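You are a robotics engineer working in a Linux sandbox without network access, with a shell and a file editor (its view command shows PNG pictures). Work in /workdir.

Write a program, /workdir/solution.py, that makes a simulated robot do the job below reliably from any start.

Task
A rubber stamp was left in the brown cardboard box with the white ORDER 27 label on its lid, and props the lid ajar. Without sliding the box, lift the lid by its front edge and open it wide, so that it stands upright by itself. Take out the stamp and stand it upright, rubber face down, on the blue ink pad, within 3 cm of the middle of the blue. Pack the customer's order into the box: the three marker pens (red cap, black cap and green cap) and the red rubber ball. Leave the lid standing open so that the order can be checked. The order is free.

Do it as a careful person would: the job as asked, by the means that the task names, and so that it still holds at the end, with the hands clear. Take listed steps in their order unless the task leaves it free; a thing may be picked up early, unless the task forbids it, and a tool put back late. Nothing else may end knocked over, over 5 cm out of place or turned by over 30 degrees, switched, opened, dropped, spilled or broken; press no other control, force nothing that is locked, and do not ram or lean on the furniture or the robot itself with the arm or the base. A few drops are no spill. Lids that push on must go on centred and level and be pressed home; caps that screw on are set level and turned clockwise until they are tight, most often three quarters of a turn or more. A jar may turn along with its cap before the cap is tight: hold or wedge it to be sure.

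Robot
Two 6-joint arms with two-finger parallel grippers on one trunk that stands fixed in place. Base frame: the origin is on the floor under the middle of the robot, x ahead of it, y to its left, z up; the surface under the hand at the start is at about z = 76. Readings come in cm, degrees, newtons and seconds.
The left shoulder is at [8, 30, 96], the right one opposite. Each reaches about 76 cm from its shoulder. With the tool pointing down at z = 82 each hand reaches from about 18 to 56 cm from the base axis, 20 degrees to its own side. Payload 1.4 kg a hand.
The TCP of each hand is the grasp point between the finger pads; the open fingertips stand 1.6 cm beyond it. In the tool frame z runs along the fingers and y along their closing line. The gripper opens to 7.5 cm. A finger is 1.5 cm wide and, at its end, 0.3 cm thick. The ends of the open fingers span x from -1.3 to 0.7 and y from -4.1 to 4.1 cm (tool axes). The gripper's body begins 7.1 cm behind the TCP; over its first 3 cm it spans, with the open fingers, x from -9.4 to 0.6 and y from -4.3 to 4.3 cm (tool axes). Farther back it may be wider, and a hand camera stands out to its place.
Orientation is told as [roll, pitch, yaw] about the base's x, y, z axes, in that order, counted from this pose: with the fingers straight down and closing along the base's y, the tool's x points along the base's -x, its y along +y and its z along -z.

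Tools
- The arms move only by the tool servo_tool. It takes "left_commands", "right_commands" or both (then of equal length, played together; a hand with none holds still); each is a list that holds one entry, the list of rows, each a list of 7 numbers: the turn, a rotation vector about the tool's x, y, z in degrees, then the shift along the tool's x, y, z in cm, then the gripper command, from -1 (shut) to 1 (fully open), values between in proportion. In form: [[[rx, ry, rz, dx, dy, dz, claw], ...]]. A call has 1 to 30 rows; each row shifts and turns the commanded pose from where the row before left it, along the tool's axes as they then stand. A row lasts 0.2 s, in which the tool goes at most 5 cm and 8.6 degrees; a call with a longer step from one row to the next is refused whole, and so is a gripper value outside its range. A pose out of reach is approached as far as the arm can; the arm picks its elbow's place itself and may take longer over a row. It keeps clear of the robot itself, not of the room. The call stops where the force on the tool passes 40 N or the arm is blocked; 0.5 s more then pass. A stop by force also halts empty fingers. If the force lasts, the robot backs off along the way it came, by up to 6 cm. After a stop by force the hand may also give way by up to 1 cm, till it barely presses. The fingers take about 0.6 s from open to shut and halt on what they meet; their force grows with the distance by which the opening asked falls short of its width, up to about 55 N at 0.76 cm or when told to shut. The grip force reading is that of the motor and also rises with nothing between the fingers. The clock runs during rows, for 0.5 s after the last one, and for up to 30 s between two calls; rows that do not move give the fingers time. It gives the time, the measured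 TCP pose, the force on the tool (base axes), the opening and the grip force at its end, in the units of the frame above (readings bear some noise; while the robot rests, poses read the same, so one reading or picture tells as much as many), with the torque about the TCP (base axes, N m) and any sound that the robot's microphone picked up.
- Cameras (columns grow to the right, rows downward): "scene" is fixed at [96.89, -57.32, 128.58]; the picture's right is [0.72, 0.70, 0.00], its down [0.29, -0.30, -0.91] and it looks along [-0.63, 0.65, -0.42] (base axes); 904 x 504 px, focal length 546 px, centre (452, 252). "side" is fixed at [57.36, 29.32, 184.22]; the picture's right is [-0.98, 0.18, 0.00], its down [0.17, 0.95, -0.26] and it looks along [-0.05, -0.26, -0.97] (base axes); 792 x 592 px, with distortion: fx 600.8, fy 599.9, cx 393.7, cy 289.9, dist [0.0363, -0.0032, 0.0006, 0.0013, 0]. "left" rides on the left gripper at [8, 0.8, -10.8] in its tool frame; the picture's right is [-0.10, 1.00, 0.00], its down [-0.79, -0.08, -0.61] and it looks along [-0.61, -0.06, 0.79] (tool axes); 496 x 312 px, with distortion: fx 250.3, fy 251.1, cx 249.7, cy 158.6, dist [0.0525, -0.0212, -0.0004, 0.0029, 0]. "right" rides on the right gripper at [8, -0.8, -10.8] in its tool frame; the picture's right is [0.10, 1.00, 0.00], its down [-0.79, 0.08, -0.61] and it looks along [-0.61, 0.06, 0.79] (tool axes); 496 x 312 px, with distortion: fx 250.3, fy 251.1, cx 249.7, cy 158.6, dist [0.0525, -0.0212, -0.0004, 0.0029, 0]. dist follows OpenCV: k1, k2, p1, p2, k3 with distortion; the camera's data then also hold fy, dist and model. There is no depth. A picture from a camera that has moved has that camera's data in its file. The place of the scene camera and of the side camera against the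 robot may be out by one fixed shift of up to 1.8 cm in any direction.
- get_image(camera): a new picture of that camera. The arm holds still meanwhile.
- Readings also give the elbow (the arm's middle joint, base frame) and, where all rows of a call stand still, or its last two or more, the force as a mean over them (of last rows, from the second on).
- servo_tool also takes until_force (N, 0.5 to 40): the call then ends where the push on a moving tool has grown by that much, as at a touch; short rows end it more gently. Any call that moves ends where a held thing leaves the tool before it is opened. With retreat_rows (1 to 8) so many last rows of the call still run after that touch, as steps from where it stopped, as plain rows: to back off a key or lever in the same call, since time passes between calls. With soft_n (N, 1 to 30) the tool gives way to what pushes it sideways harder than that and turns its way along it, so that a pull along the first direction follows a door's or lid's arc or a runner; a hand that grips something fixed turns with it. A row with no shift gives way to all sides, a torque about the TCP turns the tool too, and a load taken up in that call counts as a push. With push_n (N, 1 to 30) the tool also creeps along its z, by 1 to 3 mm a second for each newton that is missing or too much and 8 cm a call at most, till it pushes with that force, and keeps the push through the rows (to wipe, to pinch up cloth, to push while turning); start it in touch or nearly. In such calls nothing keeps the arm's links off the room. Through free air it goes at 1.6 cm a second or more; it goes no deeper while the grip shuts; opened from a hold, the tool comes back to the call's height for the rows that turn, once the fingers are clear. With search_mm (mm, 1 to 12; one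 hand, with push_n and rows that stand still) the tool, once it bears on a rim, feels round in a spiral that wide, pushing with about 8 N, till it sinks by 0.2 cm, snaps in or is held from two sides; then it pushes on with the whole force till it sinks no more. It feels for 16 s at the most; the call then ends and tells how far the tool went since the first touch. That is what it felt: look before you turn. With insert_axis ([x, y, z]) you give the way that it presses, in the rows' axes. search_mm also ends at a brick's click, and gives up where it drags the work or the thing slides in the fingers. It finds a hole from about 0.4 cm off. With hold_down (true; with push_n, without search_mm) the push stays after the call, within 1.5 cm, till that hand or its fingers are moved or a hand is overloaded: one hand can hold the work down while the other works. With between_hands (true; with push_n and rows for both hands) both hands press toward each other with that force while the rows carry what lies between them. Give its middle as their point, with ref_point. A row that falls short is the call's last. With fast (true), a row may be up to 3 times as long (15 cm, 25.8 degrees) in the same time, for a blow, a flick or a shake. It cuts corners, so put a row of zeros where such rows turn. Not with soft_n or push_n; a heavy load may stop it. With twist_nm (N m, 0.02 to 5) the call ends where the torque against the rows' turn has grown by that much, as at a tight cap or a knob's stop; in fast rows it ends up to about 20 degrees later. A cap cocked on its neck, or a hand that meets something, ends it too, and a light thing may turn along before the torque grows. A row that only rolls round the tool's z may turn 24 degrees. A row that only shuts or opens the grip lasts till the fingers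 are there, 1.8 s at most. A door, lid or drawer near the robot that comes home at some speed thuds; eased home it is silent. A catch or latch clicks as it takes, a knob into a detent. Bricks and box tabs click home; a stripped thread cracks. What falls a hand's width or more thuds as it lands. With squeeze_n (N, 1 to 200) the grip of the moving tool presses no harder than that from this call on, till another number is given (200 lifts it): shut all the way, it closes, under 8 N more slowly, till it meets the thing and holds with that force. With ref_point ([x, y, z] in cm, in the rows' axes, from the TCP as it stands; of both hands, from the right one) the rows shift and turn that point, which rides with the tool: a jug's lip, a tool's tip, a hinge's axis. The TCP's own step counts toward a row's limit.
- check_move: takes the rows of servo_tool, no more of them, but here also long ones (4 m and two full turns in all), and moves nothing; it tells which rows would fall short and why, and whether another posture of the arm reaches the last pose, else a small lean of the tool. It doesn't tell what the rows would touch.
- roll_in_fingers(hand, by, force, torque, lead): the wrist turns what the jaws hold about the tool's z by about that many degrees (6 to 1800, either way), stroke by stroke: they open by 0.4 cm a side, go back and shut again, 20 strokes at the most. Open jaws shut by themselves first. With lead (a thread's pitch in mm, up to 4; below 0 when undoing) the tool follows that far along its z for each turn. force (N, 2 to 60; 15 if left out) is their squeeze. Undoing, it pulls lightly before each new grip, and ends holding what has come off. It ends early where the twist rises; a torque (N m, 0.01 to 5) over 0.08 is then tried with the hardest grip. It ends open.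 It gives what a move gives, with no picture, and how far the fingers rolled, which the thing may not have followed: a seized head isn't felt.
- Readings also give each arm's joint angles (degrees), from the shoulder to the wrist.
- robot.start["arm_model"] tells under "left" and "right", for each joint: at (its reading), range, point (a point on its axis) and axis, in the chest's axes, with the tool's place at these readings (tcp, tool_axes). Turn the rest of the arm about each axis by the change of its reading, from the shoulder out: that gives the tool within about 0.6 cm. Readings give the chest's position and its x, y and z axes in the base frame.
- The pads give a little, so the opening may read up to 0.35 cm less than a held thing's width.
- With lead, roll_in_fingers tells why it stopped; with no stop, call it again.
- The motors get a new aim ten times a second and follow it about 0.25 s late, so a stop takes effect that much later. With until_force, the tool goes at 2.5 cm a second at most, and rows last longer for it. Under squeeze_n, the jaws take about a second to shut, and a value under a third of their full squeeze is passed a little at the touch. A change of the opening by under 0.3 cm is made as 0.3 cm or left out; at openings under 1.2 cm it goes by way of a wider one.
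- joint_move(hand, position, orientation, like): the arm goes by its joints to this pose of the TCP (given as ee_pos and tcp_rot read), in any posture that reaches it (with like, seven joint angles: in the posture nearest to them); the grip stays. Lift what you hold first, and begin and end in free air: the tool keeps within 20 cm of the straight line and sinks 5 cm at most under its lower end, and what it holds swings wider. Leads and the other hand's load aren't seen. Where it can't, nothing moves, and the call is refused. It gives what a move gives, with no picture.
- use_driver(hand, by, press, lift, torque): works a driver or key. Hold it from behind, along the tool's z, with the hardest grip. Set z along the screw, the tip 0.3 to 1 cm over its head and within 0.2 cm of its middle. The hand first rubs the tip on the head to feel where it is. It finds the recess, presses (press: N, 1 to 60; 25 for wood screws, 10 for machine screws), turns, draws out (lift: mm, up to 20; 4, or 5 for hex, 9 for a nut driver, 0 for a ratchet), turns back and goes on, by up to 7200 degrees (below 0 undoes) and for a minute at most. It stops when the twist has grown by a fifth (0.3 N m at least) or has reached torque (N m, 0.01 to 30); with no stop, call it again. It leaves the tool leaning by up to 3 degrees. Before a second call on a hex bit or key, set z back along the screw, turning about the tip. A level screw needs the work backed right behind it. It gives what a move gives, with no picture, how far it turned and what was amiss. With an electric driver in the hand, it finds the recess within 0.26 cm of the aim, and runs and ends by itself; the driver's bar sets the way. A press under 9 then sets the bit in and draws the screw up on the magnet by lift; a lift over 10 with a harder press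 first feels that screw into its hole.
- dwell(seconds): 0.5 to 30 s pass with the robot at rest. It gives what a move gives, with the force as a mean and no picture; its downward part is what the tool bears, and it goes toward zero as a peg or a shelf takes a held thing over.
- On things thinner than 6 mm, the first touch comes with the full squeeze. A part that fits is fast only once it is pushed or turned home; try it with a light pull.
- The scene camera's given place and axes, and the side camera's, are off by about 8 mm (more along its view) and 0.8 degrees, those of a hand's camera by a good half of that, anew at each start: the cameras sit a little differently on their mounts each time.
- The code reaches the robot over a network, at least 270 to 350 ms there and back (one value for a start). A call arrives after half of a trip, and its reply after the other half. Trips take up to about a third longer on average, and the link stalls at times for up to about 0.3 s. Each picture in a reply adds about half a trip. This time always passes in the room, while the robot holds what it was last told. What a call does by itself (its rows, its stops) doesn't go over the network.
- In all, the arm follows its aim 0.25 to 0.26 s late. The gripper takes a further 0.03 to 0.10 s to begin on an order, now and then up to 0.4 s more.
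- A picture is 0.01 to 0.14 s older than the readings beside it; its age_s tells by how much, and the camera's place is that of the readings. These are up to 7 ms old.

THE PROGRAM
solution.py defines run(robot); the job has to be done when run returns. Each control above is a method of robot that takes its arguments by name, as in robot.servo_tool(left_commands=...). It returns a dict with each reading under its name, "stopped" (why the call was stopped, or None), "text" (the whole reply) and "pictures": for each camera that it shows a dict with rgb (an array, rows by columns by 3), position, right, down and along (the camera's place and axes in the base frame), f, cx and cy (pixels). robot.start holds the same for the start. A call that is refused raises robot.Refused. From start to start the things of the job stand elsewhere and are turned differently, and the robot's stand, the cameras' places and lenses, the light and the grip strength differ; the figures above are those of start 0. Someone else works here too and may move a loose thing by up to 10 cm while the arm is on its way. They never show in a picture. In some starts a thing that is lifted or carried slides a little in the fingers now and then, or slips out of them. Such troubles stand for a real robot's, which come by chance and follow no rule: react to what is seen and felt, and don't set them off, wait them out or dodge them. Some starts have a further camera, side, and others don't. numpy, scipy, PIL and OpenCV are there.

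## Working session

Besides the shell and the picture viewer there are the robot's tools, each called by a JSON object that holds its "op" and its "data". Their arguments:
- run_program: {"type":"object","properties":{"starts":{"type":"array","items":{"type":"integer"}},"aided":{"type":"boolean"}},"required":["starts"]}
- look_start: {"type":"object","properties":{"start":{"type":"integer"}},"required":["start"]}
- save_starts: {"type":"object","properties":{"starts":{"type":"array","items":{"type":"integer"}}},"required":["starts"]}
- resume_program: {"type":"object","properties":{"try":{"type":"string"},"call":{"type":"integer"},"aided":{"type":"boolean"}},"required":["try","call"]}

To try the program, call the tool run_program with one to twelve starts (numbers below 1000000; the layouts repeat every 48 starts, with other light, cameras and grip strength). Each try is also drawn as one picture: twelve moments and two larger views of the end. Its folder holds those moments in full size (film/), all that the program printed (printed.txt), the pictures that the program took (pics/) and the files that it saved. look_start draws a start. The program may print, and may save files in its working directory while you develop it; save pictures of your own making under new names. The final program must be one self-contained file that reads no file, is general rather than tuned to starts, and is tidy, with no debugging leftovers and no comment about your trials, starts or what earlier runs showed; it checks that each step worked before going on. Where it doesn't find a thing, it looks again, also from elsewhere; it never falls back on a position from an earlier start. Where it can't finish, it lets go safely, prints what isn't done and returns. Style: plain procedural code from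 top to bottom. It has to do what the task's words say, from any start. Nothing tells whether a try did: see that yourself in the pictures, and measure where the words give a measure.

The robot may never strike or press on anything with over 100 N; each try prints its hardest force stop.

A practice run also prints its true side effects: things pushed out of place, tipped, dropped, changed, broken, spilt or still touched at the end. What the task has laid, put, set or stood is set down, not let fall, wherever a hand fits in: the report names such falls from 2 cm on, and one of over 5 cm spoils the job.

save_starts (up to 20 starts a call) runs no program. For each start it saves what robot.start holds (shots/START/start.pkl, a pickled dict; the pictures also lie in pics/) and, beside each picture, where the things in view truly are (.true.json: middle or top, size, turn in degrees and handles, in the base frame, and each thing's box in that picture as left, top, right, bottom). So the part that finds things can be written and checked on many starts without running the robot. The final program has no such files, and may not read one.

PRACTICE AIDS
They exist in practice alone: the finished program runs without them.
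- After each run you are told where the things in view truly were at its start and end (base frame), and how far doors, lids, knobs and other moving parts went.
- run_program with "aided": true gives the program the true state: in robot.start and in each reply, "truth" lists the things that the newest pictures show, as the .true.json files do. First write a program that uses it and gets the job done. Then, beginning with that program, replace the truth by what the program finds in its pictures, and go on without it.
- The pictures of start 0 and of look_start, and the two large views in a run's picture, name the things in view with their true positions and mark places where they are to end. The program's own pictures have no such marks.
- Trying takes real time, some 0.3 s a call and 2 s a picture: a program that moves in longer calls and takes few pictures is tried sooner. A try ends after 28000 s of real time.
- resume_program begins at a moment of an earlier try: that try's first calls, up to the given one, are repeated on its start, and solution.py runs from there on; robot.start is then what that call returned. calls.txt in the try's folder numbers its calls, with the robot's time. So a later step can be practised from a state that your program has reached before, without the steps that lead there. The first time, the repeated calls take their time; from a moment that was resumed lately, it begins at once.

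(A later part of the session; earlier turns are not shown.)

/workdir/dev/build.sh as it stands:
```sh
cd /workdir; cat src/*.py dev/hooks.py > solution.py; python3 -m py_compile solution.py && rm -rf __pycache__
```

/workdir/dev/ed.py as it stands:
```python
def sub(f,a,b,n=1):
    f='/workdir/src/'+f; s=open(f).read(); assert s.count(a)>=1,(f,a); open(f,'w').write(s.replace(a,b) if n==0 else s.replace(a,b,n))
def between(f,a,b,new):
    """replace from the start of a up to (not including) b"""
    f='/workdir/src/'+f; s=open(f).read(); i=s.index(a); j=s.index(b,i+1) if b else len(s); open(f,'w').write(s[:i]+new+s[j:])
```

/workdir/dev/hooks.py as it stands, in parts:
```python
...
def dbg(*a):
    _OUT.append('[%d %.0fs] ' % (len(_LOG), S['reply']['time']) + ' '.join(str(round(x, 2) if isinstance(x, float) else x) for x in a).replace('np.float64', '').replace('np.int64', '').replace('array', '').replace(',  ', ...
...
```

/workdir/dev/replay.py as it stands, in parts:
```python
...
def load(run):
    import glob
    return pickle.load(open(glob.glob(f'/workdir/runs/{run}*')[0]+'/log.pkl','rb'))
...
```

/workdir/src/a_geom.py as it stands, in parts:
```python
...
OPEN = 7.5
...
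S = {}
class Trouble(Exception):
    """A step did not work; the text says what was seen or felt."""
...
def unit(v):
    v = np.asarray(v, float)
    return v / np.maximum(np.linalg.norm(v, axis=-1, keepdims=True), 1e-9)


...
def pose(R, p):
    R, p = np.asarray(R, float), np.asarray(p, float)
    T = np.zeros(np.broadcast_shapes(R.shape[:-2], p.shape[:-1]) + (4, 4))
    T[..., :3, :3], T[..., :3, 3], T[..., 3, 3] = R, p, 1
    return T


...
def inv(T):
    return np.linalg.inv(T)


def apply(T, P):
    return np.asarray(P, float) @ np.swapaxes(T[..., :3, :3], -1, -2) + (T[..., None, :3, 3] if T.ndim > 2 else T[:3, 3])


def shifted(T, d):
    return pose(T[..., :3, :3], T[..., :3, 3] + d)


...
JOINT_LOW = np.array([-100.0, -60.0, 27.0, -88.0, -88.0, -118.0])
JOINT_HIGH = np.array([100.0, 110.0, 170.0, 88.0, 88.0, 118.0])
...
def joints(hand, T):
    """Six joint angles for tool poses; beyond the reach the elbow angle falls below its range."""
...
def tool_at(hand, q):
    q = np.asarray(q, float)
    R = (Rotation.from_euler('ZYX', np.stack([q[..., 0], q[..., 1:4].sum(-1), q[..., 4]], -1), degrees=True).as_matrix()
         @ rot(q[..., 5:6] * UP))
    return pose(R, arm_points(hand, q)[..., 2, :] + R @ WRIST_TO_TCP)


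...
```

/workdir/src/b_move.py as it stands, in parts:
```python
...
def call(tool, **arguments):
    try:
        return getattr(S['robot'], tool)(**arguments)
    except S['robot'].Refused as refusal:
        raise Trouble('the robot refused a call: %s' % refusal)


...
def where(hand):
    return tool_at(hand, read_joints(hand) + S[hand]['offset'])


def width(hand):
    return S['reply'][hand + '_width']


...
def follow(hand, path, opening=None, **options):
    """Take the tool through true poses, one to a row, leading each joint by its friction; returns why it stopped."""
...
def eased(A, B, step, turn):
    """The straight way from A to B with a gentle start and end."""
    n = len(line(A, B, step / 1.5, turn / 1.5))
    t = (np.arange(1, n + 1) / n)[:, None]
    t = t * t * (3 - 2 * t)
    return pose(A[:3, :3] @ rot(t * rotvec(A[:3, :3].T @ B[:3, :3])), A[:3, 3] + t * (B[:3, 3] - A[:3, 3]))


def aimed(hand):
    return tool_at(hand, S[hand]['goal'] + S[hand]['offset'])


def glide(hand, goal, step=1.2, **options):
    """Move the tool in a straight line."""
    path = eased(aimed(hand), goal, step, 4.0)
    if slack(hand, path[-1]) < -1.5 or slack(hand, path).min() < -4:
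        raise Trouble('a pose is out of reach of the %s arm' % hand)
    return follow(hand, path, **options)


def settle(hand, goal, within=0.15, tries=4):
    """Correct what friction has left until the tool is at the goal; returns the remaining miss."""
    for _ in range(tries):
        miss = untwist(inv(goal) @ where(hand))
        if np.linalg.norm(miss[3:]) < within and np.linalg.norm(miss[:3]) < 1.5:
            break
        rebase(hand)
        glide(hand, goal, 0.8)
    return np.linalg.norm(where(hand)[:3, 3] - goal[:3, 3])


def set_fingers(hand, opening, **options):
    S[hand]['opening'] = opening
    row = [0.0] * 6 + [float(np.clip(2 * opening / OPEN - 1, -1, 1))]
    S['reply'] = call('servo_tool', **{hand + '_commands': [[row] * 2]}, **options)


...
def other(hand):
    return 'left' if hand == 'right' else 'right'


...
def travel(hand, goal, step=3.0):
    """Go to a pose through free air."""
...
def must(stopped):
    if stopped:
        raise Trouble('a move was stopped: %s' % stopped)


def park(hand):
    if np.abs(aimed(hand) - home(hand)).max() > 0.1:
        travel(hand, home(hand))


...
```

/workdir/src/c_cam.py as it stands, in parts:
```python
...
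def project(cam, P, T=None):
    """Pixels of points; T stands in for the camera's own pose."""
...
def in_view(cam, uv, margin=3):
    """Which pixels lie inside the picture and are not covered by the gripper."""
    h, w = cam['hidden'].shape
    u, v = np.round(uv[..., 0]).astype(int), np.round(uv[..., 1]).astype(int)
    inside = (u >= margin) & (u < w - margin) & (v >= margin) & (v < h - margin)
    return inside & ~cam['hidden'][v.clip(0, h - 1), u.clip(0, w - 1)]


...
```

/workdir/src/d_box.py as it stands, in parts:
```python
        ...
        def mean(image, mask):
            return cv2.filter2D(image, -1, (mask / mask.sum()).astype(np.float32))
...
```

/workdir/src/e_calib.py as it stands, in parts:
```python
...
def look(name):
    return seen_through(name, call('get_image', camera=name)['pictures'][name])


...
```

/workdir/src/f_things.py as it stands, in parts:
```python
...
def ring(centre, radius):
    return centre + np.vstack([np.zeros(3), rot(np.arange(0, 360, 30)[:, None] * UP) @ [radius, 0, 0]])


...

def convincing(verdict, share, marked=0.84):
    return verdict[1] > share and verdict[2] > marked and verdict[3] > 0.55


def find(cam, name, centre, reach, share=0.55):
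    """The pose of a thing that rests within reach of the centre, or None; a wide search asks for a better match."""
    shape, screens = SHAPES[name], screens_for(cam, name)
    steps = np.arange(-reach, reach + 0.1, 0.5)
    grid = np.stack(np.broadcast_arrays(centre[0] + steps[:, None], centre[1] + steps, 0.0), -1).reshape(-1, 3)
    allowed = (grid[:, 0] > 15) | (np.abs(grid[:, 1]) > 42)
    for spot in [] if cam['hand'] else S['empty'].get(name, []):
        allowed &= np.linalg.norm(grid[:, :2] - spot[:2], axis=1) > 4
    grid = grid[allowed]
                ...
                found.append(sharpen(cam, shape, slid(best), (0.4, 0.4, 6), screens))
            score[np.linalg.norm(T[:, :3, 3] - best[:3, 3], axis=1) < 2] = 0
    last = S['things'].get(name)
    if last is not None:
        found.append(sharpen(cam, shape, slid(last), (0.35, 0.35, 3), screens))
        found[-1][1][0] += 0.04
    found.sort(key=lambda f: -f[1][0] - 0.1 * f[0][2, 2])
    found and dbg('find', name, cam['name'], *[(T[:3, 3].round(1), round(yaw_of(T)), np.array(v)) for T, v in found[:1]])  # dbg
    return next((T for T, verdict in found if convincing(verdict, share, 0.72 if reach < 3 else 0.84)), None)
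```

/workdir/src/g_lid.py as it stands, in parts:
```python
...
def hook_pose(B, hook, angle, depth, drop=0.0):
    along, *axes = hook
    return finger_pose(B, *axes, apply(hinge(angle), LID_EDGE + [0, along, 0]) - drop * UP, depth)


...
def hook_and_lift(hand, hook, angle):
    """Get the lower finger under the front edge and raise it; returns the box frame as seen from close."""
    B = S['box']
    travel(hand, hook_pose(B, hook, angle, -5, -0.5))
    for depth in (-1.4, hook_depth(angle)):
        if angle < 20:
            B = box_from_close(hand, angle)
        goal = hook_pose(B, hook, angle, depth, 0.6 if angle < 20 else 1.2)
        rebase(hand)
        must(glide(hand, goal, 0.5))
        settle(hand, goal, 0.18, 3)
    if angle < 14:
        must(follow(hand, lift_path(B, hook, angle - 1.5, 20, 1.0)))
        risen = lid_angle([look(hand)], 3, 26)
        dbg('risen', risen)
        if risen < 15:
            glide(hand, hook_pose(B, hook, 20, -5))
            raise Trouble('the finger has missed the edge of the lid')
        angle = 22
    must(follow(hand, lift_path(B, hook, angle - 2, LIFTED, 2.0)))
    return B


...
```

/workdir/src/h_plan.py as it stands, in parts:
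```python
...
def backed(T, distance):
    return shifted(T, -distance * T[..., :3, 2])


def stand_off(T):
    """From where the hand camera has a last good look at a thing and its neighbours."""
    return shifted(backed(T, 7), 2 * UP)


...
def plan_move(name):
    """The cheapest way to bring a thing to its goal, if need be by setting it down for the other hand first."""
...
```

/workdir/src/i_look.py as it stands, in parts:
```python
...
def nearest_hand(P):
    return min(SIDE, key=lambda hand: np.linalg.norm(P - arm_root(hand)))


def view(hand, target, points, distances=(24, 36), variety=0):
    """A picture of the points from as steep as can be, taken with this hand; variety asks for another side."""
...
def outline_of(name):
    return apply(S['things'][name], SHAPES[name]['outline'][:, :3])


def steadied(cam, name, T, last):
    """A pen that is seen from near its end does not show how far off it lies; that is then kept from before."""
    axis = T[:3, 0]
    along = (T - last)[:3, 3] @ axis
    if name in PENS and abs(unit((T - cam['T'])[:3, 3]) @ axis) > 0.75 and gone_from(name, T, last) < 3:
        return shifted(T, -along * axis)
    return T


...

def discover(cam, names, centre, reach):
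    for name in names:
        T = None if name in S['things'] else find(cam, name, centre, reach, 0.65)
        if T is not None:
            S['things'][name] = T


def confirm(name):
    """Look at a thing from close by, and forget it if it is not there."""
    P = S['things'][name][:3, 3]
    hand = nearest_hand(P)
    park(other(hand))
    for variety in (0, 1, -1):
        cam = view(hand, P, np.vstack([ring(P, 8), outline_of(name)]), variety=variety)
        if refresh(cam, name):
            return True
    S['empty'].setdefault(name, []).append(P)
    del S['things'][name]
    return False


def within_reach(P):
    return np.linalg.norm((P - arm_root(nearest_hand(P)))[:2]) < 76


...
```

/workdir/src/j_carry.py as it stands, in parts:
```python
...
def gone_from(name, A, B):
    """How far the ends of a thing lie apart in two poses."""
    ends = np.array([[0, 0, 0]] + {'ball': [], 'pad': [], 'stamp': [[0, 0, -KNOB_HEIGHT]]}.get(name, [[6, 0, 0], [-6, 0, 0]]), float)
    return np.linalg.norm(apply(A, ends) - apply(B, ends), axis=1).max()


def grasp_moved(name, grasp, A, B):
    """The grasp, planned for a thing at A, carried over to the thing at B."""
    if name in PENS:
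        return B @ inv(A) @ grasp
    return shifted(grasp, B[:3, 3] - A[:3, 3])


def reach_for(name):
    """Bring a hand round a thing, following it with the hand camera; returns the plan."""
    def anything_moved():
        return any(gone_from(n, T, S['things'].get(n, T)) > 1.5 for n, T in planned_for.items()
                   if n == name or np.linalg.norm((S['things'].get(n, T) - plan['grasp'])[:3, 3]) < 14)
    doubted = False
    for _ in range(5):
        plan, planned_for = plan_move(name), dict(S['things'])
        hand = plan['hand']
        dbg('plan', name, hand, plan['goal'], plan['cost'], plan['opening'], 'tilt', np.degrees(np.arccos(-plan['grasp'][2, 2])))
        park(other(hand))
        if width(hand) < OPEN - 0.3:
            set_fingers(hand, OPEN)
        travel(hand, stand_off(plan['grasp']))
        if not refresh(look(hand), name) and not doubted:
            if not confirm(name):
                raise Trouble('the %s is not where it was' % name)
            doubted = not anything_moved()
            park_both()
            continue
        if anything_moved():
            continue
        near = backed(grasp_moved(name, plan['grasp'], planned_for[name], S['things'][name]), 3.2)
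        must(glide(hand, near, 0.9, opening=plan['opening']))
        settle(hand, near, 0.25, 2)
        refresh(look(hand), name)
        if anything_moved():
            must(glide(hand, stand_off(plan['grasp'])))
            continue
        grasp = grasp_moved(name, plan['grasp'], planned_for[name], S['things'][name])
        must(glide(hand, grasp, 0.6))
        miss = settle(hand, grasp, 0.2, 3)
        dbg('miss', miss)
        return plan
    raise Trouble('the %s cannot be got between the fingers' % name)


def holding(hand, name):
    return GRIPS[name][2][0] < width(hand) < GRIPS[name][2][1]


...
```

View /workdir/dev/m.png

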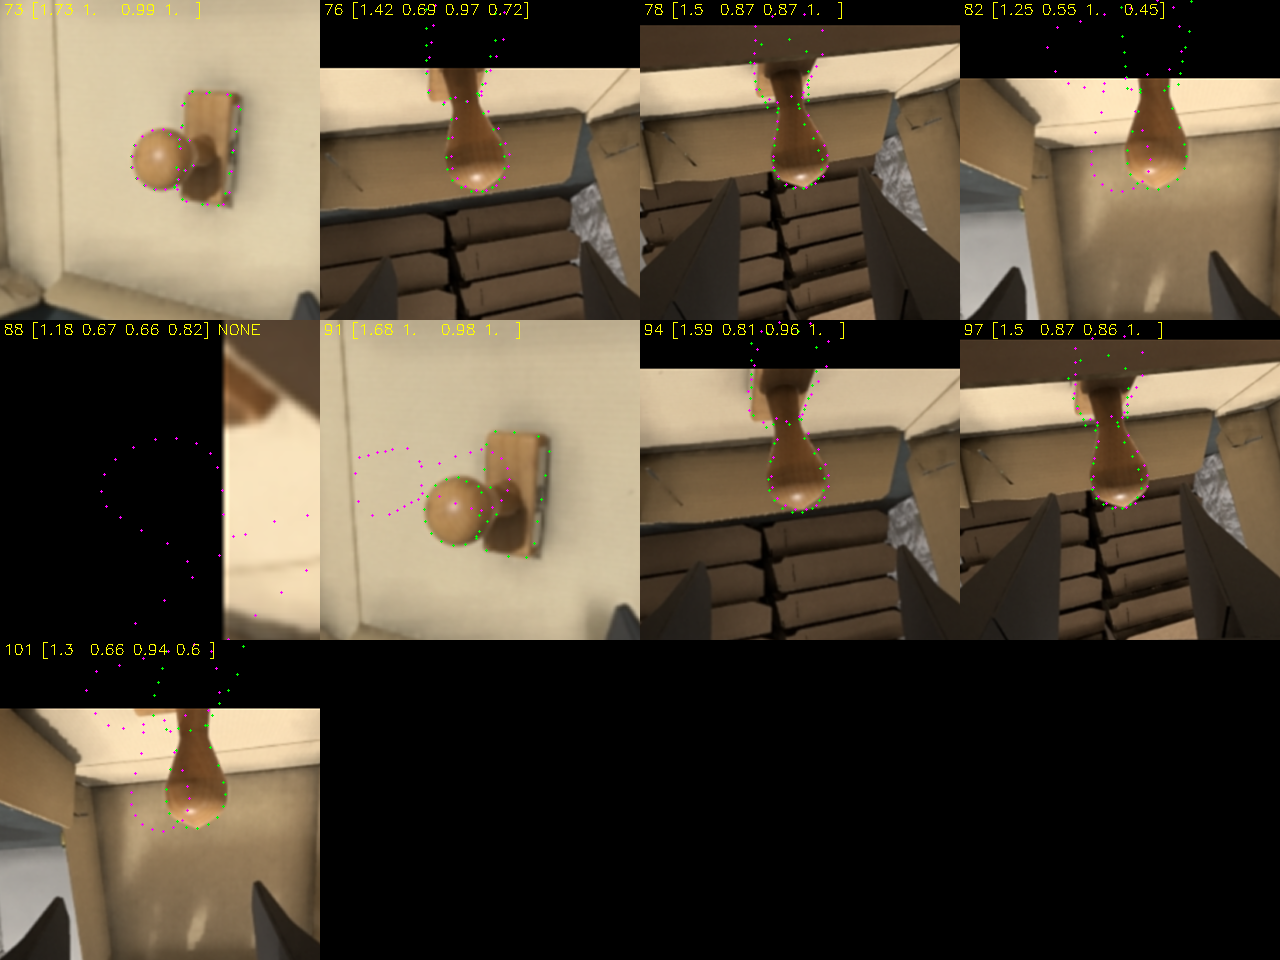

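```bash
cd /workdir; python - <<'E'
exec(open('/workdir/dev/ed.py').read())
between('b_move.py','def glide(','def settle(','''def glide(hand, goal, step=1.2, **options):
    """Move the tool in a straight line, as nearly as the joints allow."""
    path, offset = eased(aimed(hand), goal, step, 4.0), S[hand]['offset']
    within = tool_at(hand, np.clip(joints(hand, path) - offset, JOINT_LOW * [1, 1, 0, 1, 1, 1], JOINT_HIGH) + offset)
    if np.linalg.norm((within - path)[:, :3, 3], axis=1).max() > 1.2:
        raise Trouble('a pose is out of reach of the %s arm' % hand)
    return follow(hand, within, **options)


''')
between('f_things.py','def convincing(','def find(','''def convincing(verdict, share, marked=0.84, colour=0.55):
    return verdict[1] > share and verdict[2] > marked and verdict[3] > colour


''')
sub('f_things.py',"convincing(verdict, share, 0.72 if reach < 3 else 0.84)","convincing(verdict, share, *((0.72, 0.4) if reach < 3 else ()))")
between('i_look.py','def steadied(','def discover(','''def track(cam, name, share):
    """A known thing's pose in this picture, or None. A flat view tells little about distance, so that is kept from before."""
    last = S['things'][name]
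    sight = unit((last - cam['T'])[:3, 3])
    trust, away = min(1.6 * sight[2] ** 2, 1.0), unit(sight * [1, 1, 0])
    T = find(cam, name, last[:3, 3], 2.5, share)
    if T is None:
        return find(cam, name, last[:3, 3], 13, 0.7) if trust > 0.5 else None
    farther = (T - last)[:3, 3] @ away
    if abs(farther) > 2.5 or abs(T[2, 2] - last[2, 2]) > 0.5 and name == 'stamp':
        return T if trust > 0.5 else None
    if name == 'stamp' and trust < 0.5:
        T = pose(last[:3, :3], T[:3, 3])
    return shifted(T, (trust - 1) * farther * away)


def refresh(cam, wanted, names=None):
    """Update the things that this picture shows at or near their places; returns whether the wanted one is among them."""
    shown = []
    for name in names or list(S['things']):
        last = S['things'][name]
        sight = cam['T'][:3, 3] - last[:3, 3]
        if name == wanted or (np.linalg.norm(sight) < 70 * unit(sight)[2] and in_view(cam, project(cam, outline_of(name))).mean() > 0.7):
            T = track(cam, name, 0.4 if name == wanted else 0.7)
            if T is not None and (name != 'pad' or name == wanted or gone_from(name, T, last) > 1.5):
                S['things'][name] = T
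                shown.append(name)
    return wanted in shown


''')
between('i_look.py','def confirm(','def within_reach(','''def confirm(name, hand=None):
    """Look at a thing from close by, and forget it if it is not there."""
    P = S['things'][name][:3, 3]
    for hand, variety in [(hand, 0)] * bool(hand) + [(nearest_hand(P), variety) for variety in (0, 2, -2)]:
        park(other(hand))
        if refresh(view(hand, P, np.vstack([ring(P, 8), outline_of(name)]), variety=variety), name):
            return True
    S['empty'].setdefault(name, []).append(P)
    del S['things'][name]
    return False


''')
between('j_carry.py','def reach_for(','def holding(','''def reach_for(name):
    """Bring a hand round a thing, following it with the hand camera; returns the plan."""
    def anything_moved():
        return any(gone_from(n, T, S['things'].get(n, T)) > 1.5 for n, T in planned_for.items()
                   if n == name or np.linalg.norm((S['things'].get(n, T) - plan['grasp'])[:3, 3]) < 14)

    def grasp():
        return grasp_moved(name, plan['grasp'], planned_for[name], S['things'][name])

    def still_there():
        return (refresh(look(hand), name) or false_alarm) and not anything_moved()
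    seen_by, doubt, false_alarm = nearest_hand(S['things'][name][:3, 3]), False, False
    for _ in range(6):
        plan, planned_for = plan_move(name), dict(S['things'])
        hand = plan['hand']
        dbg('plan', name, hand, plan['goal'], plan['cost'], plan['opening'], 'tilt', np.degrees(np.arccos(-plan['grasp'][2, 2])))
        park(other(hand))
        if doubt or hand != seen_by:
            if not confirm(name, hand):
                raise Trouble('the %s is not where it was' % name)
            seen_by, false_alarm, doubt = hand, doubt and not anything_moved(), False
            if anything_moved():
                continue
            park(other(hand))
        if width(hand) < OPEN - 0.3:
            set_fingers(hand, OPEN)
        travel(hand, stand_off(grasp()))
        if still_there():
            must(glide(hand, backed(grasp(), 3.2), 0.9, opening=plan['opening']))
            settle(hand, backed(grasp(), 3.2), 0.25, 2)
            if still_there():
                must(glide(hand, grasp(), 0.6))
                settle(hand, grasp(), 0.2, 3)
                return plan
            must(glide(hand, stand_off(plan['grasp'])))
        doubt = True
    raise Trouble('the %s cannot be got between the fingers' % name)


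''')
sub('g_lid.py','''    if angle < 14:
''','''    if angle < 14 and S['reply'].get('truth'):  # dbg
        x0 = [t for t in S['reply']['truth'] if t['name'] == 'box lid' and t['now'] > 3][0]['pivot']  # dbg
        for d in (0.9, 1.1, 1.3, 1.5, 1.7):  # dbg
            goal = hook_pose(B, hook, angle, d, 0.6); glide(hand, goal, 0.2); tr = call('get_image', camera=hand)['truth']  # dbg
            x1 = [t for t in tr if t['name'] == 'box lid' and t['now'] > 3][0]['pivot']  # dbg
            tip = apply(inv(B) @ where(hand), [0, -np.sign(goal[2, 1]) * OPEN / 2, 1.6])  # dbg
            dbg('PROBE', d, tip, np.subtract(x1, x0))  # dbg
            if np.linalg.norm(np.subtract(x1, x0)) > 0.15: B = shifted(B, np.subtract(x1, x0)); break  # dbg
    if angle < 14:
''')
E
sh dev/build.sh; python - <<'E'
import pickle
st,L=pickle.load(open('/workdir/runs/014_start1/log.pkl','rb'))
for i in (37,38,39,40,41): print(L[i][0],[t for t in L[i][2].get('truth',[]) if t['name']=='box lid' and t['now']>3])
E
```

```text
get_image [{'name': 'box lid', 'centre': [60.3, -15.0, 82.3], 'handles': [[47.7, -15.0, 80.5]], 'moves': 'turns', 'axis': [0.0, 1.0, 0.0], 'pivot': [71.6, -15.0, 76.1], 'now': 7.7, 'shut_open': [0.0, 98.0]}]
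servo_tool [{'name': 'box lid', 'centre': [60.3, -15.0, 82.3], 'handles': [[47.7, -15.0, 80.5]], 'moves': 'turns', 'axis': [0.0, 1.0, 0.0], 'pivot': [71.6, -15.0, 76.1], 'now': 7.7, 'shut_open': [0.0, 98.0]}]
servo_tool [{'name': 'box lid', 'centre': [60.3, -15.0, 82.3], 'handles': [[47.7, -15.0, 80.5]], 'moves': 'turns', 'axis': [0.0, 1.0, 0.0], 'pivot': [71.6, -15.0, 76.1], 'now': 7.7, 'shut_open': [0.0, 98.0]}]
get_image [{'name': 'box lid', 'centre': [60.3, -15.0, 82.3], 'handles': [[47.7, -15.0, 80.5]], 'moves': 'turns', 'axis': [0.0, 1.0, 0.0], 'pivot': [71.6, -15.0, 76.1], 'now': 7.7, 'shut_open': [0.0, 98.0]}]
servo_tool [{'name': 'box lid', 'centre': [60.3, -15.0, 82.3], 'handles': [[47.7, -15.0, 80.5]], 'moves': 'turns', 'axis': [0.0, 1.0, 0.0], 'pivot': [71.6, -15.0, 76.1], 'now': 7.7, 'shut_open': [0.0, 98.0]}]
```

```bash
cd /workdir; python - <<'E'
exec(open('/workdir/dev/ed.py').read())
sub('j_carry.py',"        doubt = True\n","        seen_by, doubt = None, not anything_moved()\n")
sub('j_carry.py',"        if doubt or hand != seen_by:","        if hand != seen_by:")
sub('g_lid.py',"glide(hand, goal, 0.2); tr = call('get_image', camera=hand)['truth']","glide(hand, goal, 0.2); tr = S['reply']['truth']")
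E
sh dev/build.sh
```

```text
(no output)
```

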